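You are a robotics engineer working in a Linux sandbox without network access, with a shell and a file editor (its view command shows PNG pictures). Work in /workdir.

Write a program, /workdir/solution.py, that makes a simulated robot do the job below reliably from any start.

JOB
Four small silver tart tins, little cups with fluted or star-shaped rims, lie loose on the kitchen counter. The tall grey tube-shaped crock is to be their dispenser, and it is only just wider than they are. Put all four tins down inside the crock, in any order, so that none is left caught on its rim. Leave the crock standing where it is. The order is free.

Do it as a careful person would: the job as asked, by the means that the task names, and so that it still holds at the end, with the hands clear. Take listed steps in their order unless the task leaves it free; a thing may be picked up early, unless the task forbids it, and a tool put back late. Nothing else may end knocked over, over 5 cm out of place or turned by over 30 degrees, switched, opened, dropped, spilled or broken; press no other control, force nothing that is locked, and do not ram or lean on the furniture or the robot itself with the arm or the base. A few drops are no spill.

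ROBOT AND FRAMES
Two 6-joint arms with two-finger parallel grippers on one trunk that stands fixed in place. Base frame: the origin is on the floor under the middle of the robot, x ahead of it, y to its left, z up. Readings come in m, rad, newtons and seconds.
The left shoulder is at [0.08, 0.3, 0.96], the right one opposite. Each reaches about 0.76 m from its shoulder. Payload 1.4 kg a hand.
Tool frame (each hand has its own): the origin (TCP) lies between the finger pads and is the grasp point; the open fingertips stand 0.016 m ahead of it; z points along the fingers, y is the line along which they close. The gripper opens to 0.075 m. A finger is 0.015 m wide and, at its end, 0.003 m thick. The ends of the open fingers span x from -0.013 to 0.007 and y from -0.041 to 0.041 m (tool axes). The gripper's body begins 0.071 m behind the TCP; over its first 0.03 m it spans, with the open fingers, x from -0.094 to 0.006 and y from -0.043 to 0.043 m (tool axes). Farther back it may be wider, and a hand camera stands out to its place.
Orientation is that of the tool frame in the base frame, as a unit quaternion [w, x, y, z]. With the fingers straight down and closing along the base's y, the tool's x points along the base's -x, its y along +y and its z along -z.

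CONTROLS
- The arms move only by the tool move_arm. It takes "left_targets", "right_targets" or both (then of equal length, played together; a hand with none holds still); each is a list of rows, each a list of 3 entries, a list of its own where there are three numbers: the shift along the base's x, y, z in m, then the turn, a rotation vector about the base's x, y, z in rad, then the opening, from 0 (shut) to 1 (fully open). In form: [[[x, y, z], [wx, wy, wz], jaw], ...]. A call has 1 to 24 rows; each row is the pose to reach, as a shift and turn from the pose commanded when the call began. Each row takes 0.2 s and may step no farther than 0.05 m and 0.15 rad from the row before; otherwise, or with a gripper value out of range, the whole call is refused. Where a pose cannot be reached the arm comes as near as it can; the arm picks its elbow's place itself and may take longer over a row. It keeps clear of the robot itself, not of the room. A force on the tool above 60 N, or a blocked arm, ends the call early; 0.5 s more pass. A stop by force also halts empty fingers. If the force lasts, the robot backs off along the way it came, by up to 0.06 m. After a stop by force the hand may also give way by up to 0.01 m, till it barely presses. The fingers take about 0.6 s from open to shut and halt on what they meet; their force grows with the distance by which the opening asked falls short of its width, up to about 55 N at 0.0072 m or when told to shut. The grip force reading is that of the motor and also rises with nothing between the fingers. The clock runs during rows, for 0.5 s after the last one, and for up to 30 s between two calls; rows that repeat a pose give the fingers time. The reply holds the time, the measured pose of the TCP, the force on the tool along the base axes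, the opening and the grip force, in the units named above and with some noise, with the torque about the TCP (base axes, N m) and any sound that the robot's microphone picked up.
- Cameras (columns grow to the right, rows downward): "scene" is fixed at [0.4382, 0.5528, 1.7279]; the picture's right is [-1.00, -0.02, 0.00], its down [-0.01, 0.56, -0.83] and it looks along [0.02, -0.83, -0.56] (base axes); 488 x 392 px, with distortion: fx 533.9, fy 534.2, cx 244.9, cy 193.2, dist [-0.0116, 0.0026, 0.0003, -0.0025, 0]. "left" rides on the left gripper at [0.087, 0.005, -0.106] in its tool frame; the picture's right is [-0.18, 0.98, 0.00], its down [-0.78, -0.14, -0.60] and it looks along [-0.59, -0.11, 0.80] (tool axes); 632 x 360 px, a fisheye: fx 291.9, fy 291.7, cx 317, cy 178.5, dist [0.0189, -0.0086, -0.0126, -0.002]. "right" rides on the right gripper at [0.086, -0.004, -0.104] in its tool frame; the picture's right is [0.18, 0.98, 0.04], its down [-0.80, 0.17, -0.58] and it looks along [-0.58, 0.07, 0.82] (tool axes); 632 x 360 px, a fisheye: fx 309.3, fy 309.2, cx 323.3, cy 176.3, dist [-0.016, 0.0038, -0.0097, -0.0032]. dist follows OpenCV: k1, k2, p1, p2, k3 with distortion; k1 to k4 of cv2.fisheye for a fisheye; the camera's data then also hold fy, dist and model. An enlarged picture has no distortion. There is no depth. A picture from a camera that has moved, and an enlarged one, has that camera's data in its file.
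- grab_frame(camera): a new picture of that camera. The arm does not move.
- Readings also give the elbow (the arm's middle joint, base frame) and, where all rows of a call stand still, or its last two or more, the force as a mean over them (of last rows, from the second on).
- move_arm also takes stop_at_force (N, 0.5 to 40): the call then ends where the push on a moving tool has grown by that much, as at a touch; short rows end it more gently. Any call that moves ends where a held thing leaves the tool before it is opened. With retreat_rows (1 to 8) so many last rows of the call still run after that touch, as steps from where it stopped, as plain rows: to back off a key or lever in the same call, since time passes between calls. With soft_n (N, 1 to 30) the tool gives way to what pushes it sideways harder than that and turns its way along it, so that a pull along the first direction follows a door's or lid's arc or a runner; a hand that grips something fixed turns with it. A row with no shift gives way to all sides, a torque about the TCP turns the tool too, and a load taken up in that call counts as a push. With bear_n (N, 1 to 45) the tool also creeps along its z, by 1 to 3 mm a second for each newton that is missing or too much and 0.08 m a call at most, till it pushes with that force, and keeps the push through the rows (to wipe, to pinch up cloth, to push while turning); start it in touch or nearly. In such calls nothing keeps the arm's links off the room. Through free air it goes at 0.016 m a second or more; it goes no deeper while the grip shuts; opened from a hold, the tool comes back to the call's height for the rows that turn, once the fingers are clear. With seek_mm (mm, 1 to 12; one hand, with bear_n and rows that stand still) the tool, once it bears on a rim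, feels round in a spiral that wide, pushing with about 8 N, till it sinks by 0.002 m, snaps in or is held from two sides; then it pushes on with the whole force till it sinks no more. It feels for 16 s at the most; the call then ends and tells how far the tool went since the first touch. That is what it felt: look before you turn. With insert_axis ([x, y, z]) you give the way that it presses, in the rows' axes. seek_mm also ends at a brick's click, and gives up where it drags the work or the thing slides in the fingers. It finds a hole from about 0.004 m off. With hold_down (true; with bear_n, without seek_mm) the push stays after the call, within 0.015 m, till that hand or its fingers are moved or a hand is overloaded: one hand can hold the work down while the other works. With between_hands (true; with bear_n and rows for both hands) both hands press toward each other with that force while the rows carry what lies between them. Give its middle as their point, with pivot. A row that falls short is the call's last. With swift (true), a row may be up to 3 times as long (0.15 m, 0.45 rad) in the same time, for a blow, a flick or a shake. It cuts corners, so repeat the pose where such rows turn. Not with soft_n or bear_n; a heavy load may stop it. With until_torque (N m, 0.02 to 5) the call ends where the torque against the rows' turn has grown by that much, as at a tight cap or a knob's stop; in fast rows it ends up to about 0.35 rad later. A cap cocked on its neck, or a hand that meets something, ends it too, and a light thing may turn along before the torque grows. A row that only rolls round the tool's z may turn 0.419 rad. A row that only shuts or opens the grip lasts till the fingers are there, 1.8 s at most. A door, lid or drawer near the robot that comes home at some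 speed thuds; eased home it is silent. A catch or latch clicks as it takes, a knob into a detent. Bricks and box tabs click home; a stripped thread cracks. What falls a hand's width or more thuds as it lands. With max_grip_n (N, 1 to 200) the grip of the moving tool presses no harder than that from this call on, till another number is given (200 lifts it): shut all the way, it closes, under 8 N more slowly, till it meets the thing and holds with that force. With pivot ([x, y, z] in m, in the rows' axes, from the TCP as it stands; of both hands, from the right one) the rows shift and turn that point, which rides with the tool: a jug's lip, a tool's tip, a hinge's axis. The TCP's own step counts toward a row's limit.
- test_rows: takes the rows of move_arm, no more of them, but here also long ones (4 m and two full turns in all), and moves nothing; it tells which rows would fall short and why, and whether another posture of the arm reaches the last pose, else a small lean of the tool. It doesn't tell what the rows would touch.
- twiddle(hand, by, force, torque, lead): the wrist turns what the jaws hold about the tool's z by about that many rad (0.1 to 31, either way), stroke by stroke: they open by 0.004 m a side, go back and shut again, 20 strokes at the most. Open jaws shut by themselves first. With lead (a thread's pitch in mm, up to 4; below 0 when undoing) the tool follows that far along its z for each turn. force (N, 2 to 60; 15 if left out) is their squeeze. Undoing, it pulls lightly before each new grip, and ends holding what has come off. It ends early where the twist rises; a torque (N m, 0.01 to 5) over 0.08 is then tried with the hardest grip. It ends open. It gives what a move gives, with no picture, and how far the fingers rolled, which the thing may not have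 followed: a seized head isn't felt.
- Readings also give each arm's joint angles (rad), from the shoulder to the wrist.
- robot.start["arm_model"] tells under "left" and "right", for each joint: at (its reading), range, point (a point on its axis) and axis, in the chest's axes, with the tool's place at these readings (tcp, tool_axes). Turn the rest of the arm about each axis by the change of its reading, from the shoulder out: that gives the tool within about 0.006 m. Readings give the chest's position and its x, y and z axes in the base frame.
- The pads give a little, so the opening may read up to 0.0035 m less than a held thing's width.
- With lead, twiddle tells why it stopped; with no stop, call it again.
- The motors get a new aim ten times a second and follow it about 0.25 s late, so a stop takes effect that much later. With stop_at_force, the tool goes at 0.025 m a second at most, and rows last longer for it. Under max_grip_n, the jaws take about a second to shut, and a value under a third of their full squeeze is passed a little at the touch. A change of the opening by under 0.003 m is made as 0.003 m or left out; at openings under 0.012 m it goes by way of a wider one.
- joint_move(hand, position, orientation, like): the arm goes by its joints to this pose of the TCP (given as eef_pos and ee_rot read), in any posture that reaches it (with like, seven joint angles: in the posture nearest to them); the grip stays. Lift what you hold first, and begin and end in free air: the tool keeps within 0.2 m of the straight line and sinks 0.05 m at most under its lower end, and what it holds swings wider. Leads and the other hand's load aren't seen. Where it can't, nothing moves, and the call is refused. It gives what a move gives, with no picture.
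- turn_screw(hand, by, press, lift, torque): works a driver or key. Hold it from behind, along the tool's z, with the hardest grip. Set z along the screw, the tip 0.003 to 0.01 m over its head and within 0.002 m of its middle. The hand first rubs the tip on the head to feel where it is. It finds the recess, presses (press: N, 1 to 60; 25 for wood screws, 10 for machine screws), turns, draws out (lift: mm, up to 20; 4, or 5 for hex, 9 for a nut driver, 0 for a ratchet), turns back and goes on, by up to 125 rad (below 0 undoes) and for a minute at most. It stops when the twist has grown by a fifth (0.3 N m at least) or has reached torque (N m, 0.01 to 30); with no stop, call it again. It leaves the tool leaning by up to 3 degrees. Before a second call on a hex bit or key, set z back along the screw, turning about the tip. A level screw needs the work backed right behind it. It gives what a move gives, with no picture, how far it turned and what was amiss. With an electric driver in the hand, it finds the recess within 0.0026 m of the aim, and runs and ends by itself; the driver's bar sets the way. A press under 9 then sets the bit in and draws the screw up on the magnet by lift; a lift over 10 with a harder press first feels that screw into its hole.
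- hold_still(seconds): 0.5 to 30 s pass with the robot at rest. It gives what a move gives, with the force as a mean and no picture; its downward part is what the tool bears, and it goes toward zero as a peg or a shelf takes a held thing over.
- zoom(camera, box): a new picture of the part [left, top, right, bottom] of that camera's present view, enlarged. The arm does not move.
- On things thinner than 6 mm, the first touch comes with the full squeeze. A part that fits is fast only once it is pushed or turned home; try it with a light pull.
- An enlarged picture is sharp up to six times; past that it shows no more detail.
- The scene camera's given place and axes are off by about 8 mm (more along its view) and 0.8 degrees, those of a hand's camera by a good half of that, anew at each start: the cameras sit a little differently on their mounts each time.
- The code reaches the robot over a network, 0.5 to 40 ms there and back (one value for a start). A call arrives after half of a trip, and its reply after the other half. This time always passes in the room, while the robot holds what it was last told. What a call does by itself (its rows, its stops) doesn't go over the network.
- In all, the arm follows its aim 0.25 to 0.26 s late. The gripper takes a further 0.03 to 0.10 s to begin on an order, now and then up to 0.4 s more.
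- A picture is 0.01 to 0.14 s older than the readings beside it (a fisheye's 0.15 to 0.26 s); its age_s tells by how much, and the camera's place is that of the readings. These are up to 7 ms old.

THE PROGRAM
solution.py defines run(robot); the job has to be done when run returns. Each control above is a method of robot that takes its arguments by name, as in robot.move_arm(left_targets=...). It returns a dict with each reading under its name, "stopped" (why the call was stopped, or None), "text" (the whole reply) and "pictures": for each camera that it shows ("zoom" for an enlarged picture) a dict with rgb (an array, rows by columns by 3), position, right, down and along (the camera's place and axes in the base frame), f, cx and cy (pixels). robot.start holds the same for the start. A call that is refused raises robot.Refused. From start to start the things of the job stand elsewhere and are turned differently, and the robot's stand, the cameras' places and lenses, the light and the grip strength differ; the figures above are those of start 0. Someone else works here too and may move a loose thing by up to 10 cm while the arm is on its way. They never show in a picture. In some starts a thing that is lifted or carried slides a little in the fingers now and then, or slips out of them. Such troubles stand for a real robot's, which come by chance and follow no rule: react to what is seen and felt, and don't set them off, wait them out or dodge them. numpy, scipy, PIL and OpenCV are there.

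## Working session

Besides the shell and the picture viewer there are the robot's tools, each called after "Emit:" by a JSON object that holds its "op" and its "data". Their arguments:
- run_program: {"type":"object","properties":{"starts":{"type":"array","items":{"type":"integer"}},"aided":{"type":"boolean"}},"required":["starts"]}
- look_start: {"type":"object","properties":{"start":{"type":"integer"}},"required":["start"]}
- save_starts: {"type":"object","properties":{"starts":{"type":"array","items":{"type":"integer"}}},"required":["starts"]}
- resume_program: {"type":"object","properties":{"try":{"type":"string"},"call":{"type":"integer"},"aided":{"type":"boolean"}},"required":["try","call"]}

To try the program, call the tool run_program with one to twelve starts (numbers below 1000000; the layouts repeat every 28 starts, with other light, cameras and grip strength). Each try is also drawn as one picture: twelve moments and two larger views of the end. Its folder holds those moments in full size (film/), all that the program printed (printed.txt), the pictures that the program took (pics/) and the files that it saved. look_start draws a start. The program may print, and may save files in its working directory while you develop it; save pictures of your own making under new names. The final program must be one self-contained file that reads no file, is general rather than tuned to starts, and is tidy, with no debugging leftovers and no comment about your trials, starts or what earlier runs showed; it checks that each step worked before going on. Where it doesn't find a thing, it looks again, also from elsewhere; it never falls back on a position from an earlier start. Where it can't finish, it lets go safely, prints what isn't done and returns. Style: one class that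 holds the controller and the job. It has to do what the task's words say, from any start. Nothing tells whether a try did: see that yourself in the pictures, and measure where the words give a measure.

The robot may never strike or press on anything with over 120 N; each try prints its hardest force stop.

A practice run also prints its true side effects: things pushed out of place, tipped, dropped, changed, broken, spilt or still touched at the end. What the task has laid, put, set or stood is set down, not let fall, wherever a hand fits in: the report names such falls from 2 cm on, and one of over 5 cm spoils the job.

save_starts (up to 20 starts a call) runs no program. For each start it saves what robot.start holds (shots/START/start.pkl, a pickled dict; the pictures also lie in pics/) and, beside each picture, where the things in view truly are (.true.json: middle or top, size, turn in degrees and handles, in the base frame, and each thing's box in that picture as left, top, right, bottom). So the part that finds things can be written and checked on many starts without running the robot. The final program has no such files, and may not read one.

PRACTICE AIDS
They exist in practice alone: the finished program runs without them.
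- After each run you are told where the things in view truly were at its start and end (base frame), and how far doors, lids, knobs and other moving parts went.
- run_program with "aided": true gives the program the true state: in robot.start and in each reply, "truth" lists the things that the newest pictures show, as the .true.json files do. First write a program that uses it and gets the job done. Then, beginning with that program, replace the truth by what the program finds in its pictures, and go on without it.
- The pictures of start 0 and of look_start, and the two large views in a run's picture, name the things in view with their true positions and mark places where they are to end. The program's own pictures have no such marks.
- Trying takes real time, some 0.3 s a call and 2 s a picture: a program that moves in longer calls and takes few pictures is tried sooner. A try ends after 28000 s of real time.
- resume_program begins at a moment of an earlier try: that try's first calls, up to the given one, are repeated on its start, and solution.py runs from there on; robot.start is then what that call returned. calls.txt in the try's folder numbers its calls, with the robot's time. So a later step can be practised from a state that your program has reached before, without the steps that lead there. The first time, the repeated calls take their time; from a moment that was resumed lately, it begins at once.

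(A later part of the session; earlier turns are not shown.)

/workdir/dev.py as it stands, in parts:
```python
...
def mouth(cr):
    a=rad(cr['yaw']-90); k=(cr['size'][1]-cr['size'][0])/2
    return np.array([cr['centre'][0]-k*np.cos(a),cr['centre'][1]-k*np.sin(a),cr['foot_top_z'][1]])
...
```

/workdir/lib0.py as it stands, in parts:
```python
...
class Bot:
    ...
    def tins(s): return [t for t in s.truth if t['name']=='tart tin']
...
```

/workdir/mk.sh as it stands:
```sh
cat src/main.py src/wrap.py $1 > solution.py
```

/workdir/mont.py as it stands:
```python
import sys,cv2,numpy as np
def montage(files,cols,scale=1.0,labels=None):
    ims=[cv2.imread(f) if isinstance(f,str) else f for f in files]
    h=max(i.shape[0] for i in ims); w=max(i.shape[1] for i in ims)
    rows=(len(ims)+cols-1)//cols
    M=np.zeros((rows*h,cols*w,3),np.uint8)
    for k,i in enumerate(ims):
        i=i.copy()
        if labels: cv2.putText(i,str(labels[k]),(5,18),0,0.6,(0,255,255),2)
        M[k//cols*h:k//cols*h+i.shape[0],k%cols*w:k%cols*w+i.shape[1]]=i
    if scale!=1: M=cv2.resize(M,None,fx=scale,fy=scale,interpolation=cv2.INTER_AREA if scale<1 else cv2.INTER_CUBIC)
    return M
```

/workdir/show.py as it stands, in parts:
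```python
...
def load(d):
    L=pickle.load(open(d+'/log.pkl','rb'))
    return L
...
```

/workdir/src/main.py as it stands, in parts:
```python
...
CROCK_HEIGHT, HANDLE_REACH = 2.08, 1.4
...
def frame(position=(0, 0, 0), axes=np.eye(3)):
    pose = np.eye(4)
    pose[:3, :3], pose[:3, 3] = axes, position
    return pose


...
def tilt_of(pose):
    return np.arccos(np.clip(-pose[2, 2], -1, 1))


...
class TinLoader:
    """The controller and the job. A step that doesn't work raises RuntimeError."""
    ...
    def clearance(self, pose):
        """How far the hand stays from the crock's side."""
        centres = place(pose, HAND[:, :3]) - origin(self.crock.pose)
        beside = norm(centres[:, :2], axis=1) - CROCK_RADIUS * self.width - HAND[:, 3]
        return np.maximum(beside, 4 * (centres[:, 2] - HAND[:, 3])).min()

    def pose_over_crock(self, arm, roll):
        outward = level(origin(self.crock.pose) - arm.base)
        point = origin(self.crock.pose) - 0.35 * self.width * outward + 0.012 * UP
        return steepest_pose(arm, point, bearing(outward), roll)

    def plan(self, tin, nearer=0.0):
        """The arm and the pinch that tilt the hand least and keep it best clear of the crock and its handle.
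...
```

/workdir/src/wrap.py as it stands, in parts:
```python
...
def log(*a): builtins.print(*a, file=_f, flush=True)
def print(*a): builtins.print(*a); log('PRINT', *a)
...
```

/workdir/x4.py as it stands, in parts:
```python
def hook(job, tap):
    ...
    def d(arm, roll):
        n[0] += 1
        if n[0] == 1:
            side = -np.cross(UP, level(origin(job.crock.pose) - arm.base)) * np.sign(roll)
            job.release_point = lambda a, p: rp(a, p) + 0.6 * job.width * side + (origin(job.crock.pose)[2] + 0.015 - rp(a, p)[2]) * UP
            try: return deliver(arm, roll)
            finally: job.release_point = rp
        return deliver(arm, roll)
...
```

```bash
cd /workdir; python3 gaps.py 030; python3 rel.py 030 2>&1 | grep -v -e Warn -e rows.append; diff <(head -n $(wc -l < src/main.py) solution.py) src/main.py && echo same; diff src/main_v4.py src/main.py
```

```text
030_start1028 IN 4 71 p6 d4 p5 d4 p5 p5 d4 p5 p5 d3 grip 4,5,14,27,4,9,26,4 crock moved 0 minq 0.65 0.75 0.58 0.86 []
030_start1034 IN 4 75 p5 d4 p2 p5 d4 p5 d4 p5 d4 grip 4,3,2,2 crock moved 0 minq 0.74 0.64 0.78 0.77 []
030_start1042 IN 4 70 p5 d5 p6 d4 p5 d4 p5 d4 grip 5,5,1,2 crock moved 0 minq 0.65 0.72 0.72 0.83 []
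030_start1043 IN 4 74 p5 d4 p5 d4 p5 d4 p5 d4 grip 1,5,4,3 crock moved 0 minq 0.82 0.84 0.75 0.75 []
030_start1057 IN 4 66 p5 d4 p5 d5 p5 d5 p5 d4 grip 3,2,4,3 crock moved 1 minq 0.71 0.81 0.74 0.84 []
030_start1065 IN 4 71 p5 d4 p2 p5 d4 p5 d4 p6 d4 grip 2,2,5,2 crock moved 0 minq 0.69 0.59 0.67 0.89 []
030_start1073 IN 4 56 p6 d4 p5 d4 p5 d4 p4 d4 grip 4,5,3,5 crock moved 0 minq 0.74 0.70 0.78 0.81 []
030_start1083 IN 4 70 p2 p5 d4 p6 d5 p5 d4 p5 d4 grip 3,4,5,5 crock moved 0 minq 0.73 0.77 0.77 0.54 []
030_start1088 IN 4 46 p5 d4 p2 p5 d5 p5 d4 p5 d4 grip 3,5,4,5 crock moved 0 minq 0.71 0.81 0.70 0.85 []
030_start1090 IN 4 81 p2 p5 d4 p5 d4 p5 d4 p6 d4 grip 4,3,2,2 crock moved 1 minq 0.77 0.73 0.84 0.6 []
030_start1099 IN 4 66 p6 d4 p5 d4 p6 d4 p6 d5 grip 3,5,4,5 crock moved 0 minq 0.75 0.81 0.77 0.8 []
030_start1108 IN 4 67 p5 d4 p5 d4 p5 d4 p5 d4 grip 2,4,2,1 crock moved 0 minq 0.74 0.64 0.71 0.89 []
pick 55 entry mean [ 6.2 -2.   0.5] sd [2.1 2.9 1.3] min [ 2.3 -7.7 -4.3] max [11.2  3.5  3.9] | final mean [0.4 0.1 0.4] sd [1.6 2.4 0.9]
deliver 48 entry mean [ 9.  -0.3 -0.3] sd [3.5 3.1 1.6] min [ 0.9 -5.7 -4.9] max [14.7  6.7  2.2] | final mean [-0.4  0.6  0.1] sd [2.  1.6 1. ]
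0 30 8 fwd side z push_in push_out: mean [ 4.2 -0.8  7.1  0.   0. ] sd [1.6 1.8 3.3 0.  0. ] min [ 2.1 -2.9  2.   0.   0. ] max [ 6.7  2.4 12.   0.   0. ]
30 40 19 fwd side z push_in push_out: mean [ 4.5  1.  10.1  0.  -0. ] sd [1.5 3.5 2.8 0.  0.1] min [ 1.1 -5.7  5.   0.  -0.6] max [ 7.4  5.6 16.   0.   0. ]
40 70 21 fwd side z push_in push_out: mean [ 3.4 -1.  19.2  0.  -0. ] sd [1.2 3.3 4.5 0.  0.2] min [ 0.9 -7.7 11.   0.  -0.9] max [ 5.9  4.8 31.   0.   0. ]
[]
same
553c553
<         The hand backs off where it is far beside its line or held up. False as soon as aim gives no pose."""
---
>         The hand backs off where it is beside its line or held up. False as soon as aim gives no pose."""
566a567,568
>             elif aside > 0.006:
>                 stand_off = max(stand_off, 0.008)
600c602
<         for swing in (1.2, 0.8, 1.5):
---
>         for swing, least in ((1.2, SURE), (1.5, LIKELY), (0.9, POSSIBLE)):
606c608
<             crock = next((seen for seen in crocks if seen.quality > SURE), None)
---
>             crock = next((seen for seen in crocks if seen.quality > least), None)
745c747
<         plans = []
---
>         plans, others = [], [origin(other.pose) for other in self.tins if other is not tin]
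759c761
<                 crowded = sum(max(0, 0.06 - norm(origin(other.pose) - behind)) for other in self.tins if other is not tin)
---
>                 crowded = sum(max(0, 0.06 - norm(other - behind)) for other in others)
765c767
<                                                  above=above, cost=cost, room=room, veer=veer, over=over))
---
>                                                  above=above, cost=cost))
773c775
<         return max(0, tin.pose[2, 3] - TIN_HEIGHT * self.width + 0.001 - lowest)
---
>         return max(0, tin.pose[2, 3] - TIN_HEIGHT * self.width + 0.0015 - lowest)
831c833
<         tool = shifted(tool, mouth + 0.003 * level(axis(tool)) - origin(hanging))
---
>         tool = shifted(tool, mouth + 0.0015 * level(axis(tool)) - origin(hanging))
880a883
>         """Takes a tin that lies on the crock's rim first, else the easiest."""
883a887
>         plans = [plan for plan in plans if plan.tin.pose[2, 3] > self.crock.pose[2, 3]] or plans
```

```bash
cd /workdir && cat > moved.py <<'E'
import sys,glob,pickle,numpy as np
from dev import mouth
np.set_printoptions(precision=3,suppress=True)
seen=set()
for d in sorted(sum((glob.glob(f'runs/{a}*') for a in sys.argv[1:]),[])):
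    s=int(d.split('start')[1])
    L=pickle.load(open(d+'/log.pkl','rb')); T=[e['truth'] for e in L if e['truth']]
    P0={}
    for t in sum(T[:21],[]):
        if t['name']=='tart tin': P0[tuple(np.round(t['centre'][:2],2))]=np.array(t['centre'])
        if 'crock' in t['name']: M=mouth(t)
    P0=np.array(list(P0.values()))
    for e in L:
        if 'pick' not in e['tag']: continue
        for t in e['truth'] or []:
            if t['name']=='tart tin':
                c=np.array(t['centre']); k=np.linalg.norm(P0-c,axis=1)
                if k.min()>0.025 and np.linalg.norm((c-M)[:2])>0.04 and s not in seen and s%28!=20:
                    seen.add(s); print(s,s%28,'to',c[:2],'by',(c-P0[k.argmin()])[:2],'%.3f'%k.min(),'from crock %.3f'%np.linalg.norm((c-M)[:2]))
E
python3 moved.py 018 019 020 029 030
cat > mc.py <<'E'
import sys,json,pickle
sys.path.insert(0,'src')
from main import *
from dev import mouth
from multiprocessing import Pool
def one(s):
    rng=np.random.default_rng(s)
    t=json.load(open(f'shots/{s}/pics/000_scene.true.json'))['things']
    d=pickle.load(open(f'shots/{s}/start.pkl','rb'))
    cr=[x for x in t if 'crock' in x['name']][0]; M=mouth(cr)
    J=TinLoader(SimpleNamespace(start=d)); J.crock=SimpleNamespace(kind=0,pose=frame(M)); J.width=cr['size'][2]/2.085; J.counter=cr['foot_top_z'][0]
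    P=np.array([x['centre'][:2]+[x['foot_top_z'][1]] for x in t if x['name']=='tart tin']); out=[]
    while len(out)<24:
        i=rng.integers(4); a=rng.uniform(0,7); Q=P.copy(); Q[i,:2]+=rng.uniform(0.04,0.1)*np.array([np.cos(a),np.sin(a)])
        if norm((Q[i]-M)[:2])<0.085 or np.sort(norm(Q-Q[i],axis=1))[1]<0.075: continue
        J.tins=[SimpleNamespace(kind=6,pose=frame(Q[i]))]; p=J.plan(J.tins[0])
        out.append((s,*Q[i,:2],norm((Q[i]-M)[:2]),np.degrees(tilt_of(p.pinch)) if p else -1,J.clearance(p.pinch) if p else -1))
    return out
if __name__=='__main__':
    R=np.array(sum(Pool(4).map(one,range(28)),[])); np.set_printoptions(precision=3,suppress=True)
    print(len(R),'none',(R[:,4]<0).sum(),'drag',(R[:,4]>59).sum(),'tight<0.02',((R[:,5]<0.02)&(R[:,4]>0)).sum(),'<0.046',((R[:,5]<0.046)&(R[:,4]>0)).sum()); print(R[R[:,4]<0])
E
python3 mc.py
```

```text
55 27 to [ 0.409 -0.046] by [ 0.002 -0.061] 0.061 from crock 0.164
287 7 to [0.409 0.072] by [0.033 0.046] 0.057 from crock 0.092
290 10 to [0.507 0.081] by [-0.014  0.05 ] 0.052 from crock 0.160
291 11 to [ 0.555 -0.095] by [0.044 0.001] 0.044 from crock 0.111
294 14 to [0.485 0.002] by [0.019 0.054] 0.057 from crock 0.095
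298 18 to [ 0.719 -0.243] by [ 0.087 -0.04 ] 0.096 from crock 0.234
302 22 to [0.465 0.063] by [0.034 0.069] 0.077 from crock 0.124
305 25 to [0.476 0.045] by [0.034 0.01 ] 0.035 from crock 0.130
306 26 to [ 0.434 -0.048] by [0.024 0.057] 0.062 from crock 0.132
1004 24 to [ 0.528 -0.012] by [ 0.05  -0.038] 0.063 from crock 0.141
1015 7 to [0.381 0.111] by [0.005 0.085] 0.085 from crock 0.131
1034 26 to [ 0.495 -0.238] by [0.058 0.003] 0.058 from crock 0.216
1065 1 to [0.577 0.071] by [ 0.095 -0.003] 0.095 from crock 0.120
1083 19 to [0.571 0.162] by [ 0.033 -0.048] 0.058 from crock 0.158
1088 24 to [0.53  0.028] by [0.052 0.002] 0.052 from crock 0.162
1090 26 to [ 0.466 -0.123] by [ 0.056 -0.018] 0.059 from crock 0.133
672 none 6 drag 13 tight<0.02 2 <0.046 9
[[ 9.     0.781 -0.046  0.122 -1.    -1.   ]
 [20.     0.857  0.073  0.186 -1.    -1.   ]
 [20.     0.83   0.076  0.159 -1.    -1.   ]
 [20.     0.773  0.069  0.11  -1.    -1.   ]
 [20.     0.857  0.006  0.216 -1.    -1.   ]
 [20.     0.807  0.075  0.138 -1.    -1.   ]]
```

```bash
cd /workdir && sed -i 's/0.6 \* job.width \* side/0.52 * job.width * side/' x4.py && sh mk.sh x4.py && tail -14 solution.py | head -9
```

```text
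def hook(job, tap):
    """Test: the first tin is set on the rim."""
    deliver, rp, n = job.deliver, job.release_point, [0]
    def d(arm, roll):
        n[0] += 1
        if n[0] == 1:
            side = -np.cross(UP, level(origin(job.crock.pose) - arm.base)) * np.sign(roll)
```

Emit:
{"op": "run_program", "data": {"starts": [306,1043,1065,1035], "aided": true}}

```text
start 306: the program ran to its end; ended at 252 s after 223 calls; force stops 0; side effects: none; picture: runs/031_start306/film.png
truly, at the start (base frame, m): tart tin middle [0.437, -0.241, 0.885], turned -15.0 degrees; utensil crock middle [0.576, -0.05, 0.943], turned 35.0 degrees; tart tin middle [0.572, -0.191, 0.885], turned -177.0 degrees; tart tin middle [0.572, 0.104, 0.885], turned 166.0 degrees; tart tin middle [0.41, -0.105, 0.885], turned -165.0 degrees; candle drawer middle [0.555, -0.031, 0.755], slid to 0.0 (shut 0.0, open 0.345)
truly, at the end (base frame, m): utensil crock middle [0.576, -0.05, 0.943], turned 35.0 degrees; tart tin middle [0.569, -0.037, 0.922], turned 163.0 degrees; tart tin middle [0.56, -0.028, 0.914], turned -176.0 degrees
truly, parts that move: candle drawer slides from 0 (shut) to 345 (open) mm: 0 at the start, 0 to 0 on the way, 0 at the end; faucet spout turns from 0 (shut) to 92 (open) degrees: 0 at the start, 0 to 0 on the way, 0 at the end; drinking water tap turns from 0 (shut) to 50 (open) degrees: -0 at the start, -0 to -0 on the way, -0 at the end; paper towel roll turns from 0 (shut) to 360 (open) degrees: -0 at the start, -0 to -0 on the way, -0 at the end; hot tap turns from 0 (shut) to 70 (open) degrees: 0 at the start, 0 to 0 on the way, 0 at the end
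Trouble at 54 s: the tin hasn't gone down into the crock
All four tins are down inside the crock.
time 245 cpu 69 pics 127

start 1043: the program ran to its end; ended at 250 s after 224 calls; force stops 0; side effects: none; picture: runs/031_start1043/film.png
truly, at the start (base frame, m): tart tin middle [0.444, -0.063, 0.844], turned 15.0 degrees; utensil crock middle [0.517, 0.047, 0.901], turned 72.0 degrees; tart tin middle [0.535, -0.177, 0.844], turned -65.0 degrees; tart tin middle [0.456, 0.187, 0.844], turned -102.0 degrees; tart tin middle [0.376, 0.026, 0.844], turned -111.0 degrees; candle drawer middle [0.515, 0.028, 0.719], slid to 0.0 (shut 0.0, open 0.331); slotted wooden block middle [0.676, 0.08, 0.929], turned -37.0 degrees; faucet spout middle [0.761, -0.511, 0.901], turned to 0.0 degrees (shut 0.0, open 92.0)
truly, at the end (base frame, m): tart tin middle [0.495, 0.054, 0.878], turned 24.0 degrees; utensil crock middle [0.517, 0.047, 0.901], turned 72.0 degrees; tart tin middle [0.495, 0.053, 0.869], turned -20.0 degrees; tart tin middle [0.495, 0.053, 0.86], turned -112.0 degrees; tart tin middle [0.495, 0.053, 0.851], turned -76.0 degrees
truly, parts that move: candle drawer slides from 0 (shut) to 331 (open) mm: 0 at the start, 0 to 0 on the way, 0 at the end; faucet spout turns from 0 (shut) to 92 (open) degrees: 0 at the start, 0 to 0 on the way, 0 at the end; drinking water tap turns from 0 (shut) to 50 (open) degrees: -0 at the start, -0 to -0 on the way, -0 at the end; hot tap turns from 0 (shut) to 70 (open) degrees: 0 at the start, 0 to 0 on the way, 0 at the end; paper towel roll turns from 0 (shut) to 360 (open) degrees: -0 at the start, -0 to -0 on the way, -0 at the end
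Trouble at 61 s: the tin hasn't gone down into the crock
All four tins are down inside the crock.
time 243 cpu 72 pics 128

start 1065: the program ran to its end; ended at 254 s after 222 calls; force stops 0; side effects: none; picture: runs/031_start1065/film.png
truly, at the start (base frame, m): tart tin middle [0.527, -0.212, 0.888], turned 25.0 degrees; utensil crock middle [0.548, -0.066, 0.95], turned 2.0 degrees; tart tin middle [0.636, -0.227, 0.888], turned 102.0 degrees; tart tin middle [0.482, 0.074, 0.888], turned -137.0 degrees; tart tin middle [0.415, -0.049, 0.888], turned -75.0 degrees; candle drawer middle [0.564, 0.001, 0.756], slid to 0.0 (shut 0.0, open 0.348)
truly, at the end (base frame, m): tart tin middle [0.55, -0.043, 0.929], turned 52.0 degrees; utensil crock middle [0.549, -0.066, 0.95], turned 1.0 degrees; tart tin middle [0.55, -0.048, 0.921], turned 101.0 degrees; tart tin middle [0.541, -0.042, 0.908], turned -160.0 degrees; tart tin middle [0.546, -0.041, 0.896], turned -69.0 degrees
truly, parts that move: candle drawer slides from 0 (shut) to 348 (open) mm: 0 at the start, 0 to 0 on the way, 0 at the end; drinking water tap turns from 0 (shut) to 50 (open) degrees: -0 at the start, -0 to -0 on the way, -0 at the end; faucet spout turns from 0 (shut) to 92 (open) degrees: 0 at the start, 0 to 0 on the way, 0 at the end; hot tap turns from 0 (shut) to 70 (open) degrees: 0 at the start, 0 to 0 on the way, 0 at the end; paper towel roll turns from 0 (shut) to 360 (open) degrees: 0 at the start, 0 to 0 on the way, 0 at the end
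Trouble at 55 s: the tin hasn't gone down into the crock
All four tins are down inside the crock.
time 246 cpu 69 pics 127

start 1035: the program ran to its end; ended at 222 s after 202 calls; force stops 0; side effects: none; picture: runs/031_start1035/film.png
truly, at the start (base frame, m): tart tin middle [0.436, -0.175, 0.842], turned 119.0 degrees; utensil crock middle [0.566, 0.038, 0.897], turned 80.0 degrees; tart tin middle [0.569, -0.131, 0.842], turned 126.0 degrees; tart tin middle [0.524, 0.143, 0.842], turned -110.0 degrees; tart tin middle [0.407, 0.015, 0.842], turned 135.0 degrees; candle drawer middle [0.56, 0.021, 0.717], slid to 0.0 (shut 0.0, open 0.333); drinking water tap middle [0.764, -0.41, 0.884], turned to -0.0 degrees (shut 0.0, open 50.0); faucet spout middle [0.743, -0.545, 0.9], turned to 0.0 degrees (shut 0.0, open 92.0); hot tap middle [0.797, -0.502, 0.879], turned to 0.0 degrees (shut 0.0, open 70.0)
truly, at the end (base frame, m): tart tin middle [0.544, 0.043, 0.857], turned 152.0 degrees; utensil crock middle [0.566, 0.038, 0.897], turned 81.0 degrees; tart tin middle [0.545, 0.043, 0.874], turned 127.0 degrees; tart tin middle [0.544, 0.043, 0.865], turned -108.0 degrees; tart tin middle [0.544, 0.043, 0.849], turned -167.0 degrees
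truly, parts that move: candle drawer slides from 0 (shut) to 333 (open) mm: 0 at the start, 0 to 0 on the way, 0 at the end; drinking water tap turns from 0 (shut) to 50 (open) degrees: -0 at the start, -0 to -0 on the way, -0 at the end; faucet spout turns from 0 (shut) to 92 (open) degrees: 0 at the start, 0 to 0 on the way, 0 at the end; hot tap turns from 0 (shut) to 70 (open) degrees: 0 at the start, 0 to 0 on the way, 0 at the end
Trouble at 55 s: the tin hasn't gone down into the crock
All four tins are down inside the crock.
time 215 cpu 62 pics 109
```

```bash
cd /workdir && python3 gaps.py 031 | cut -c1-150; for s in 306 1043 1065 1035; do grep -E "^PICK|^SURVEY" runs/031_start$s/out.txt | sed -n 3,4p | cut -c1-200; done; sh mk.sh
```

```text
031_start1035 IN 4 74 p5 d4 p4 d4 p5 d4 p6 d5 p5 d4 grip 4,5,1,4,3 crock moved 0 minq 0.72 0.83 0.69 0.81 ["Trouble at 55 s: the tin hasn't gone down 
031_start1043 IN 4 76 p1 p5 d4 p3 d4 p5 d4 p6 d4 p5 d4 grip 4,2,5,2,3 crock moved 0 minq 0.76 0.75 0.70 0.74 ["Trouble at 61 s: the tin hasn't gone do
031_start1065 IN 4 59 p5 d4 p4 d4 p5 d4 p5 d5 p5 d4 grip 2,5,3,3,2 crock moved 2 minq 0.68 0.62 0.61 0.86 ["Trouble at 55 s: the tin hasn't gone down 
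031_start306 IN 4 67 p5 d4 p4 d4 p5 d4 p6 d4 p5 d4 grip 2,2,4,2,2 crock moved 0 minq 0.65 0.62 0.76 0.86 ["Trouble at 54 s: the tin hasn't gone down i
pick 21 entry mean [ 5.7 -1.9  1. ] sd [2.4 2.6 1.1] min [ 1.2 -7.8 -1.9] max [13.2  3.5  4. ] | final mean [ 0.5 -0.5  0.1] sd [1.6 2.3 1.1]
deliver 20 entry mean [ 8.6  1.5 -0. ] sd [4.1 2.3 1.1] min [-0.8 -2.5 -1.7] max [14.3  6.   2.1] | final mean [ 0.4 -0.4  0.2] sd [2.  1.5 0.9]
SURVEY 49 [(0, 0.72, [563, -24, 1023]), (5, 0.88, [569, 110, 907]), (6, 0.86, [440, -226, 907]), (6, 0.86, [547, 9, 1043])] glimpses []
PICK left kind 6 [547, 9, 1043] roll -90 tilt 30 heading -16 cost 2.26
PICK left kind 6 [395, 63, 847] roll 90 tilt 26 heading -35 cost 0.00
PICK left kind 6 [417, 107, 850] roll 90 tilt 26 heading -28 cost 0.00
SURVEY 49 [(0, 0.73, [548, -37, 1032]), (10, 0.88, [634, -214, 911]), (5, 0.9, [484, 80, 911]), (6, 0.86, [533, -1, 1052])] glimpses [[527, -200, 911]]
PICK right kind 6 [533, -1, 1052] roll -90 tilt 32 heading 32 cost 1.75
SURVEY 49 [(0, 0.75, [552, 45, 947]), (10, 0.9, [577, -124, 838]), (6, 0.81, [444, -168, 838]), (5, 0.9, [530, 150, 838]), (6, 0.87, [541, 11, 965])] glimpses []
PICK left kind 6 [541, 11, 965] roll -90 tilt 26 heading -31 cost 2.54
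```

```bash
cd /workdir && cat > reachmap.py <<'E'
import sys,json,pickle
sys.path.insert(0,'src')
from main import *
from dev import mouth
d=pickle.load(open('shots/1/start.pkl','rb')); J=TinLoader(SimpleNamespace(start=d))
for counter in (0.82,0.86,0.91):
    J.counter=counter; z=counter+CROCK_HEIGHT*J.width; a=[];b=[]
    for x in np.arange(0.66,0.88,0.02):
        J.crock=SimpleNamespace(kind=0,pose=frame([x,0,z])); p=J.pose_over_crock(J.arms[0],np.pi/2); a.append('%.2f:%s'%(x,'-' if p is None else '%.0f'%np.degrees(tilt_of(p))))
        J.crock=SimpleNamespace(kind=0,pose=frame([0.62,0.15,z])); t=SimpleNamespace(kind=6,pose=frame([x,0,counter+0.02])); p=J.plan(t); b.append('%.2f:%s'%(x,'-' if p is None else '%.0f'%np.degrees(tilt_of(p.pinch))))
    print(counter,'crock',*a); print(counter,'tin  ',*b)
S=np.array([[0.08,0.3],[0.08,-0.3]]); far=[];cr=[]
for s in range(28):
    t=json.load(open(f'shots/{s}/pics/000_scene.true.json'))['things']
    far.append(max(norm(S-x['centre'][:2],axis=1).min() for x in t if x['name']=='tart tin')); cr.append([norm(S-mouth(x)[:2],axis=1).min() for x in t if 'crock' in x['name']][0])
print('tin',np.sort(far).round(3)[-8:],'crock',np.sort(cr).round(3)[-8:], 'x=0.78:',np.hypot(0.7,0.3))
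E
python3 reachmap.py; python3 -m pyflakes src/main.py 2>&1 | head; python3 - <<'E'
import re
s=open('/workdir/src/main.py').read()
for n in set(re.findall(r'\b[A-Z][A-Z_]{2,}\b',s)+re.findall(r'def (\w+)',s)):
    if len(re.findall(r'\b'+n+r'\b',s))<2: print('once:',n)
print(len(s.split('\n')),max(map(len,s.split('\n'))))
E
```

```text
0.82 crock 0.66:42 0.68:46 0.70:50 0.72:56 0.74:60 0.76:64 0.78:- 0.80:- 0.82:- 0.84:- 0.86:-
0.82 tin   0.66:32 0.68:34 0.70:40 0.72:44 0.74:50 0.76:56 0.78:62 0.80:- 0.82:- 0.84:- 0.86:-
0.86 crock 0.66:46 0.68:50 0.70:54 0.72:58 0.74:62 0.76:66 0.78:- 0.80:- 0.82:- 0.84:- 0.86:-
0.86 tin   0.66:34 0.68:36 0.70:42 0.72:46 0.74:52 0.76:58 0.78:62 0.80:- 0.82:- 0.84:- 0.86:-
0.91 crock 0.66:52 0.68:56 0.70:60 0.72:62 0.74:66 0.76:- 0.78:- 0.80:- 0.82:- 0.84:- 0.86:-
0.91 tin   0.66:38 0.68:42 0.70:44 0.72:50 0.74:54 0.76:60 0.78:64 0.80:- 0.82:- 0.84:- 0.86:-
tin [0.629 0.629 0.643 0.644 0.648 0.663 0.671 0.759] crock [0.624 0.626 0.634 0.635 0.651 0.656 0.658 0.682] x=0.78: 0.7615773105863908
python3.13: No module named pyflakes
once: TCP
once: __init__
once: INTER_LINEAR
once: TM_CCORR
932 120
```

```bash
cd /workdir && cp src/main.py solution.py && python3 -c "import solution; print('ok')" && grep -nE "truth|open\(|pickle" solution.py; wc -l solution.py
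```

```text
ok
931 solution.py
```

Emit:
{"op": "run_program", "data": {"starts": [2800,2801,2802,2803,2804,2805,2806,2807,2808,2809,2810,2811]}}

```text
start 2800: the program ran to its end; ended at 186 s after 160 calls; force stops 0; side effects: none; picture: runs/032_start2800/film.png
truly, at the start (base frame, m): tart tin middle [0.415, -0.522, 0.864], turned -24.0 degrees; utensil crock middle [0.563, -0.426, 0.923], turned 160.0 degrees; tart tin middle [0.492, -0.553, 0.864], turned -46.0 degrees; tart tin middle [0.647, -0.311, 0.864], turned -81.0 degrees; tart tin middle [0.477, -0.345, 0.864], turned 145.0 degrees; drinking water tap middle [0.469, -0.852, 0.906], turned to -0.0 degrees (shut 0.0, open 50.0); faucet spout middle [0.376, -0.954, 0.922], turned to 0.0 degrees (shut 0.0, open 92.0); hot tap middle [0.446, -0.948, 0.901], turned to 0.0 degrees (shut 0.0, open 70.0)
truly, at the end (base frame, m): utensil crock middle [0.563, -0.426, 0.923], turned 160.0 degrees; tart tin middle [0.555, -0.447, 0.899], turned -38.0 degrees; drinking water tap middle [0.469, -0.852, 0.906], turned to -0.0 degrees (shut 0.0, open 50.0); faucet spout middle [0.376, -0.954, 0.922], turned to 0.0 degrees (shut 0.0, open 92.0)
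truly, parts that move: drinking water tap turns from 0 (shut) to 50 (open) degrees: -0 at the start, -0 to -0 on the way, -0 at the end; faucet spout turns from 0 (shut) to 92 (open) degrees: 0 at the start, 0 to 0 on the way, 0 at the end; hot tap turns from 0 (shut) to 70 (open) degrees: 0 at the start, 0 to 0 on the way, 0 at the end; candle drawer slides from 0 (shut) to 339 (open) mm: 0 at the start, 0 to 0 on the way, 0 at the end; paper towel roll turns from 0 (shut) to 360 (open) degrees: -0 at the start, -0 to -0 on the way, -0 at the end
All four tins are down inside the crock.

start 2801: the program ran to its end; ended at 194 s after 157 calls; force stops 0; side effects: none; picture: runs/032_start2801/film.png
truly, at the start (base frame, m): tart tin middle [0.527, -0.212, 0.888], turned 25.0 degrees; utensil crock middle [0.548, -0.066, 0.95], turned 2.0 degrees; tart tin middle [0.636, -0.227, 0.888], turned 102.0 degrees; tart tin middle [0.482, 0.074, 0.888], turned -137.0 degrees; tart tin middle [0.415, -0.049, 0.888], turned -75.0 degrees; candle drawer middle [0.564, 0.001, 0.756], slid to 0.0 (shut 0.0, open 0.348)
truly, at the end (base frame, m): tart tin middle [0.547, -0.046, 0.906], turned 42.0 degrees; utensil crock middle [0.548, -0.066, 0.95], turned 2.0 degrees; tart tin middle [0.547, -0.045, 0.915], turned -128.0 degrees; tart tin middle [0.547, -0.045, 0.896], turned -91.0 degrees
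truly, parts that move: candle drawer slides from 0 (shut) to 348 (open) mm: 0 at the start, 0 to 0 on the way, 0 at the end; drinking water tap turns from 0 (shut) to 50 (open) degrees: -0 at the start, -0 to -0 on the way, -0 at the end; paper towel roll turns from 0 (shut) to 360 (open) degrees: 0 at the start, 0 to 0 on the way, 0 at the end; faucet spout turns from 0 (shut) to 92 (open) degrees: 0 at the start, 0 to 0 on the way, 0 at the end; hot tap turns from 0 (shut) to 70 (open) degrees: 0 at the start, 0 to 0 on the way, 0 at the end
All four tins are down inside the crock.

start 2802: the program ran to its end; ended at 187 s after 161 calls; force stops 0; side effects: none; picture: runs/032_start2802/film.png
truly, at the start (base frame, m): tart tin middle [0.557, -0.084, 0.854], turned -7.0 degrees; utensil crock middle [0.606, 0.038, 0.91], turned -92.0 degrees; tart tin middle [0.601, -0.183, 0.854], turned -19.0 degrees; tart tin middle [0.44, 0.166, 0.854], turned 118.0 degrees; tart tin middle [0.412, -0.03, 0.854], turned 99.0 degrees; candle drawer middle [0.559, 0.019, 0.729], slid to 0.0 (shut 0.0, open 0.333); drinking water tap middle [0.793, -0.397, 0.896], turned to -0.0 degrees (shut 0.0, open 50.0); faucet spout middle [0.781, -0.533, 0.912], turned to 0.0 degrees (shut 0.0, open 92.0)
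truly, at the end (base frame, m): tart tin middle [0.626, 0.038, 0.888], turned -3.0 degrees; utensil crock middle [0.606, 0.038, 0.91], turned -92.0 degrees; tart tin middle [0.627, 0.038, 0.879], turned 0.0 degrees; tart tin middle [0.627, 0.038, 0.861], turned 147.0 degrees; tart tin middle [0.627, 0.037, 0.87], turned 143.0 degrees
truly, parts that move: candle drawer slides from 0 (shut) to 333 (open) mm: 0 at the start, 0 to 0 on the way, 0 at the end; drinking water tap turns from 0 (shut) to 50 (open) degrees: -0 at the start, -0 to -0 on the way, -0 at the end; faucet spout turns from 0 (shut) to 92 (open) degrees: 0 at the start, 0 to 0 on the way, 0 at the end; paper towel roll turns from 0 (shut) to 360 (open) degrees: 0 at the start, 0 to 0 on the way, 0 at the end; hot tap turns from 0 (shut) to 70 (open) degrees: 0 at the start, 0 to 0 on the way, 0 at the end
All four tins are down inside the crock.

start 2803: the program ran to its end; ended at 185 s after 158 calls; force stops 0; side effects: none; picture: runs/032_start2803/film.png
truly, at the start (base frame, m): tart tin middle [0.444, -0.162, 0.905], turned -33.0 degrees; utensil crock middle [0.59, 0.037, 0.968], turned 99.0 degrees; tart tin middle [0.579, -0.17, 0.905], turned 169.0 degrees; tart tin middle [0.46, 0.162, 0.905], turned 96.0 degrees; tart tin middle [0.431, 0.04, 0.905], turned -169.0 degrees; candle drawer middle [0.567, 0.0, 0.773], slid to 0.0 (shut 0.0, open 0.351)
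truly, at the end (base frame, m): tart tin middle [0.566, 0.032, 0.944], turned 6.0 degrees; utensil crock middle [0.59, 0.037, 0.968], turned 99.0 degrees; tart tin middle [0.565, 0.033, 0.913], turned -142.0 degrees; tart tin middle [0.561, 0.038, 0.926], turned 85.0 degrees; tart tin middle [0.563, 0.035, 0.935], turned -170.0 degrees
truly, parts that move: candle drawer slides from 0 (shut) to 351 (open) mm: 0 at the start, 0 to 0 on the way, 0 at the end; drinking water tap turns from 0 (shut) to 50 (open) degrees: -0 at the start, -0 to -0 on the way, -0 at the end; faucet spout turns from 0 (shut) to 92 (open) degrees: 0 at the start, 0 to 0 on the way, 0 at the end
All four tins are down inside the crock.

start 2804: the program ran to its end; ended at 181 s after 154 calls; force stops 0; side effects: none; picture: runs/032_start2804/film.png
truly, at the start (base frame, m): tart tin middle [0.536, -0.094, 0.846], turned 35.0 degrees; utensil crock middle [0.656, 0.088, 0.902], turned -161.0 degrees; tart tin middle [0.68, -0.069, 0.846], turned 138.0 degrees; tart tin middle [0.545, 0.264, 0.846], turned -144.0 degrees; tart tin middle [0.513, 0.033, 0.846], turned 51.0 degrees; candle drawer middle [0.585, 0.094, 0.72], slid to 0.0 (shut 0.0, open 0.335)
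truly, at the end (base frame, m): tart tin middle [0.661, 0.07, 0.871], turned 26.0 degrees; utensil crock middle [0.656, 0.088, 0.902], turned -161.0 degrees; tart tin middle [0.661, 0.069, 0.88], turned 165.0 degrees; tart tin middle [0.661, 0.07, 0.862], turned -154.0 degrees; tart tin middle [0.661, 0.07, 0.853], turned 78.0 degrees
truly, parts that move: candle drawer slides from 0 (shut) to 335 (open) mm: 0 at the start, 0 to 0 on the way, 0 at the end; paper towel roll turns from 0 (shut) to 360 (open) degrees: 0 at the start, 0 to 0 on the way, 0 at the end; drinking water tap turns from 0 (shut) to 50 (open) degrees: -0 at the start, -0 to -0 on the way, -0 at the end; faucet spout turns from 0 (shut) to 92 (open) degrees: 0 at the start, 0 to 0 on the way, 0 at the end; hot tap turns from 0 (shut) to 70 (open) degrees: 0 at the start, 0 to 0 on the way, 0 at the end
All four tins are down inside the crock.

start 2805: the program ran to its end; ended at 182 s after 161 calls; force stops 0; side effects: none; picture: runs/032_start2805/film.png
truly, at the start (base frame, m): tart tin middle [0.568, -0.171, 0.885], turned 173.0 degrees; utensil crock middle [0.657, -0.016, 0.944], turned -113.0 degrees; tart tin middle [0.687, -0.135, 0.885], turned -140.0 degrees; tart tin middle [0.543, 0.157, 0.885], turned -13.0 degrees; tart tin middle [0.454, -0.051, 0.885], turned 35.0 degrees; candle drawer middle [0.586, 0.007, 0.756], slid to 0.0 (shut 0.0, open 0.343)
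truly, at the end (base frame, m): tart tin middle [0.677, -0.021, 0.892], turned 148.0 degrees; utensil crock middle [0.657, -0.016, 0.944], turned -113.0 degrees; tart tin middle [0.678, -0.029, 0.922], turned -99.0 degrees; tart tin middle [0.677, -0.021, 0.901], turned 3.0 degrees
truly, parts that move: candle drawer slides from 0 (shut) to 343 (open) mm: 0 at the start, 0 to 0 on the way, 0 at the end; paper towel roll turns from 0 (shut) to 360 (open) degrees: -0 at the start, -0 to -0 on the way, -0 at the end; drinking water tap turns from 0 (shut) to 50 (open) degrees: -0 at the start, -0 to -0 on the way, -0 at the end; hot tap turns from 0 (shut) to 70 (open) degrees: 0 at the start, 0 to 0 on the way, 0 at the end; faucet spout turns from 0 (shut) to 92 (open) degrees: 0 at the start, 0 to 0 on the way, 0 at the end
All four tins are down inside the crock.

start 2806: the program ran to its end; ended at 176 s after 153 calls; force stops 0; side effects: none; picture: runs/032_start2806/film.png
truly, at the start (base frame, m): tart tin middle [0.587, -0.096, 0.883], turned 81.0 degrees; utensil crock middle [0.626, 0.154, 0.945], turned -134.0 degrees; tart tin middle [0.694, -0.093, 0.883], turned -99.0 degrees; tart tin middle [0.422, 0.242, 0.883], turned 115.0 degrees; tart tin middle [0.525, 0.014, 0.883], turned -12.0 degrees; candle drawer middle [0.574, 0.076, 0.752], slid to 0.0 (shut 0.0, open 0.348)
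truly, at the end (base frame, m): tart tin middle [0.638, 0.136, 0.91], turned 113.0 degrees; utensil crock middle [0.626, 0.154, 0.945], turned -134.0 degrees; tart tin middle [0.646, 0.14, 0.923], turned -121.0 degrees; tart tin middle [0.638, 0.136, 0.891], turned 122.0 degrees; tart tin middle [0.637, 0.135, 0.901], turned -14.0 degrees
truly, parts that move: candle drawer slides from 0 (shut) to 348 (open) mm: 0 at the start, 0 to 0 on the way, 0 at the end; paper towel roll turns from 0 (shut) to 360 (open) degrees: -0 at the start, -0 to -0 on the way, -0 at the end; drinking water tap turns from 0 (shut) to 50 (open) degrees: -0 at the start, -0 to -0 on the way, -0 at the end; hot tap turns from 0 (shut) to 70 (open) degrees: 0 at the start, 0 to 0 on the way, 0 at the end; faucet spout turns from 0 (shut) to 92 (open) degrees: 0 at the start, 0 to 0 on the way, 0 at the end
All four tins are down inside the crock.

start 2807: the program ran to its end; ended at 186 s after 154 calls; force stops 0; side effects: none; picture: runs/032_start2807/film.png
truly, at the start (base frame, m): tart tin middle [0.444, -0.063, 0.844], turned 15.0 degrees; utensil crock middle [0.517, 0.047, 0.901], turned 72.0 degrees; tart tin middle [0.535, -0.177, 0.844], turned -65.0 degrees; tart tin middle [0.456, 0.187, 0.844], turned -102.0 degrees; tart tin middle [0.376, 0.026, 0.844], turned -111.0 degrees; candle drawer middle [0.515, 0.028, 0.719], slid to 0.0 (shut 0.0, open 0.331); slotted wooden block middle [0.676, 0.08, 0.929], turned -37.0 degrees; faucet spout middle [0.761, -0.511, 0.901], turned to 0.0 degrees (shut 0.0, open 92.0); hot tap middle [0.809, -0.463, 0.881], turned to 0.0 degrees (shut 0.0, open 70.0)
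truly, at the end (base frame, m): tart tin middle [0.5, 0.053, 0.879], turned 5.0 degrees; utensil crock middle [0.517, 0.047, 0.901], turned 72.0 degrees; tart tin middle [0.497, 0.051, 0.872], turned -49.0 degrees; tart tin middle [0.502, 0.054, 0.86], turned -143.0 degrees; tart tin middle [0.502, 0.054, 0.851], turned -152.0 degrees
truly, parts that move: candle drawer slides from 0 (shut) to 331 (open) mm: 0 at the start, 0 to 0 on the way, 0 at the end; faucet spout turns from 0 (shut) to 92 (open) degrees: 0 at the start, 0 to 0 on the way, 0 at the end; hot tap turns from 0 (shut) to 70 (open) degrees: 0 at the start, 0 to 0 on the way, 0 at the end; paper towel roll turns from 0 (shut) to 360 (open) degrees: -0 at the start, -0 to -0 on the way, -0 at the end
All four tins are down inside the crock.

start 2808: the program ran to its end; ended at 196 s after 163 calls; force stops 0; side effects: none; picture: runs/032_start2808/film.png
truly, at the start (base frame, m): tart tin middle [0.555, -0.132, 0.887], turned 91.0 degrees; utensil crock middle [0.628, 0.083, 0.946], turned -144.0 degrees; tart tin middle [0.674, -0.159, 0.887], turned -173.0 degrees; tart tin middle [0.44, 0.205, 0.887], turned 53.0 degrees; tart tin middle [0.45, -0.058, 0.887], turned 164.0 degrees; candle drawer middle [0.59, 0.054, 0.755], slid to 0.0 (shut 0.0, open 0.351)
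truly, at the end (base frame, m): tart tin middle [0.632, 0.068, 0.916], turned 93.0 degrees; utensil crock middle [0.628, 0.083, 0.946], turned -144.0 degrees; tart tin middle [0.641, 0.068, 0.924], turned -165.0 degrees; tart tin middle [0.629, 0.068, 0.907], turned 52.0 degrees; tart tin middle [0.634, 0.068, 0.895], turned -134.0 degrees
truly, parts that move: candle drawer slides from 0 (shut) to 351 (open) mm: 0 at the start, 0 to 0 on the way, 0 at the end; paper towel roll turns from 0 (shut) to 360 (open) degrees: -0 at the start, -0 to -0 on the way, -0 at the end; drinking water tap turns from 0 (shut) to 50 (open) degrees: -0 at the start, -0 to -0 on the way, -0 at the end; faucet spout turns from 0 (shut) to 92 (open) degrees: 0 at the start, 0 to 0 on the way, 0 at the end; hot tap turns from 0 (shut) to 70 (open) degrees: 0 at the start, 0 to 0 on the way, 0 at the end
All four tins are down inside the crock.

start 2809: the program ran to its end; ended at 185 s after 163 calls; force stops 0; side effects: none; picture: runs/032_start2809/film.png
truly, at the start (base frame, m): tart tin middle [0.554, -0.147, 0.853], turned -9.0 degrees; utensil crock middle [0.648, 0.003, 0.911], turned -106.0 degrees; tart tin middle [0.719, -0.122, 0.853], turned -105.0 degrees; tart tin middle [0.501, 0.093, 0.853], turned -49.0 degrees; tart tin middle [0.494, -0.068, 0.853], turned 6.0 degrees; candle drawer middle [0.624, 0.072, 0.727], slid to 0.0 (shut 0.0, open 0.336); slotted wooden block middle [0.778, 0.133, 0.943], turned 47.0 degrees
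truly, at the end (base frame, m): tart tin middle [0.67, -0.005, 0.879], turned -6.0 degrees; utensil crock middle [0.648, 0.003, 0.911], turned -106.0 degrees; tart tin middle [0.671, -0.006, 0.887], turned -102.0 degrees; tart tin middle [0.669, -0.006, 0.86], turned -50.0 degrees; tart tin middle [0.669, -0.006, 0.87], turned -51.0 degrees
truly, parts that move: candle drawer slides from 0 (shut) to 336 (open) mm: 0 at the start, 0 to 0 on the way, 0 at the end; paper towel roll turns from 0 (shut) to 360 (open) degrees: 0 at the start, 0 to 0 on the way, 0 at the end; drinking water tap turns from 0 (shut) to 50 (open) degrees: -0 at the start, -0 to -0 on the way, -0 at the end; faucet spout turns from 0 (shut) to 92 (open) degrees: 0 at the start, 0 to 0 on the way, 0 at the end; hot tap turns from 0 (shut) to 70 (open) degrees: 0 at the start, 0 to 0 on the way, 0 at the end
All four tins are down inside the crock.

start 2810: the program ran to its end; ended at 187 s after 157 calls; force stops 0; side effects: none; picture: runs/032_start2810/film.png
truly, at the start (base frame, m): tart tin middle [0.574, -0.118, 0.852], turned 63.0 degrees; utensil crock middle [0.659, 0.067, 0.91], turned -168.0 degrees; tart tin middle [0.707, -0.153, 0.852], turned -169.0 degrees; tart tin middle [0.453, 0.197, 0.852], turned -62.0 degrees; tart tin middle [0.521, 0.031, 0.852], turned 70.0 degrees; candle drawer middle [0.6, 0.06, 0.726], slid to 0.0 (shut 0.0, open 0.336)
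truly, at the end (base frame, m): tart tin middle [0.665, 0.047, 0.88], turned 105.0 degrees; utensil crock middle [0.659, 0.067, 0.91], turned -168.0 degrees; tart tin middle [0.669, 0.046, 0.888], turned -163.0 degrees; tart tin middle [0.662, 0.047, 0.871], turned -74.0 degrees; tart tin middle [0.666, 0.047, 0.859], turned 107.0 degrees
truly, parts that move: candle drawer slides from 0 (shut) to 336 (open) mm: 0 at the start, 0 to 0 on the way, 0 at the end; paper towel roll turns from 0 (shut) to 360 (open) degrees: 0 at the start, 0 to 0 on the way, 0 at the end; drinking water tap turns from 0 (shut) to 50 (open) degrees: -0 at the start, -0 to -0 on the way, -0 at the end; faucet spout turns from 0 (shut) to 92 (open) degrees: 0 at the start, 0 to 0 on the way, 0 at the end; hot tap turns from 0 (shut) to 70 (open) degrees: 0 at the start, 0 to 0 on the way, 0 at the end
All four tins are down inside the crock.

start 2811: the program ran to its end; ended at 176 s after 157 calls; force stops 0; side effects: none; picture: runs/032_start2811/film.png
truly, at the start (base frame, m): tart tin middle [0.511, -0.096, 0.877], turned -61.0 degrees; utensil crock middle [0.645, -0.038, 0.936], turned 26.0 degrees; tart tin middle [0.604, -0.171, 0.877], turned 36.0 degrees; tart tin middle [0.473, 0.207, 0.877], turned 65.0 degrees; tart tin middle [0.428, 0.042, 0.877], turned 10.0 degrees; candle drawer middle [0.574, 0.042, 0.748], slid to 0.0 (shut 0.0, open 0.343); slotted wooden block middle [0.753, 0.124, 0.967], turned 20.0 degrees
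truly, at the end (base frame, m): tart tin middle [0.636, -0.02, 0.884], turned 33.0 degrees; utensil crock middle [0.645, -0.037, 0.936], turned 26.0 degrees; tart tin middle [0.634, -0.02, 0.912], turned 24.0 degrees; tart tin middle [0.636, -0.02, 0.903], turned 25.0 degrees; tart tin middle [0.637, -0.02, 0.894], turned 33.0 degrees
truly, parts that move: candle drawer slides from 0 (shut) to 343 (open) mm: 0 at the start, 0 to 0 on the way, 0 at the end; paper towel roll turns from 0 (shut) to 360 (open) degrees: 0 at the start, 0 to 0 on the way, 0 at the end; drinking water tap turns from 0 (shut) to 50 (open) degrees: -0 at the start, -0 to -0 on the way, -0 at the end; faucet spout turns from 0 (shut) to 92 (open) degrees: 0 at the start, 0 to 0 on the way, 0 at the end; hot tap turns from 0 (shut) to 70 (open) degrees: 0 at the start, 0 to 0 on the way, 0 at the end
All four tins are down inside the crock.
```

```bash
cd /workdir && python3 - <<'E'
import cv2,glob
print(cv2.imread('runs/032_start2801/film.png').shape, sorted(glob.glob('runs/032_start2801/pics/*'))[-6:], len(glob.glob('runs/032_start2801/pics/*.png')))
E
tail -22 runs/032_start2801/calls.txt | cut -c1-150
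```

```text
(1000, 1280, 3) ['runs/032_start2801/pics/178_zoom.json', 'runs/032_start2801/pics/178_zoom.png', 'runs/032_start2801/pics/180_zoom.json', 'runs/032_start2801/pics/180_zoom.png', 'runs/032_start2801/pics/181_zoom.json', 'runs/032_start2801/pics/181_zoom.png'] 83
136 175.2 s move_arm
137 175.2 s zoom
138 184.2 s move_arm
139 186.4 s move_arm
140 186.4 s zoom
141 186.4 s zoom
142 186.4 s zoom
143 186.5 s zoom
144 186.5 s zoom
145 186.5 s zoom
146 186.6 s zoom
147 186.6 s zoom
148 186.7 s zoom
149 189.1 s zoom
150 193.0 s zoom
151 193.2 s zoom
152 193.4 s zoom
153 193.6 s zoom
154 193.8 s zoom
155 194.0 s zoom
156 194.2 s zoom
157 194.4 s zoom
```

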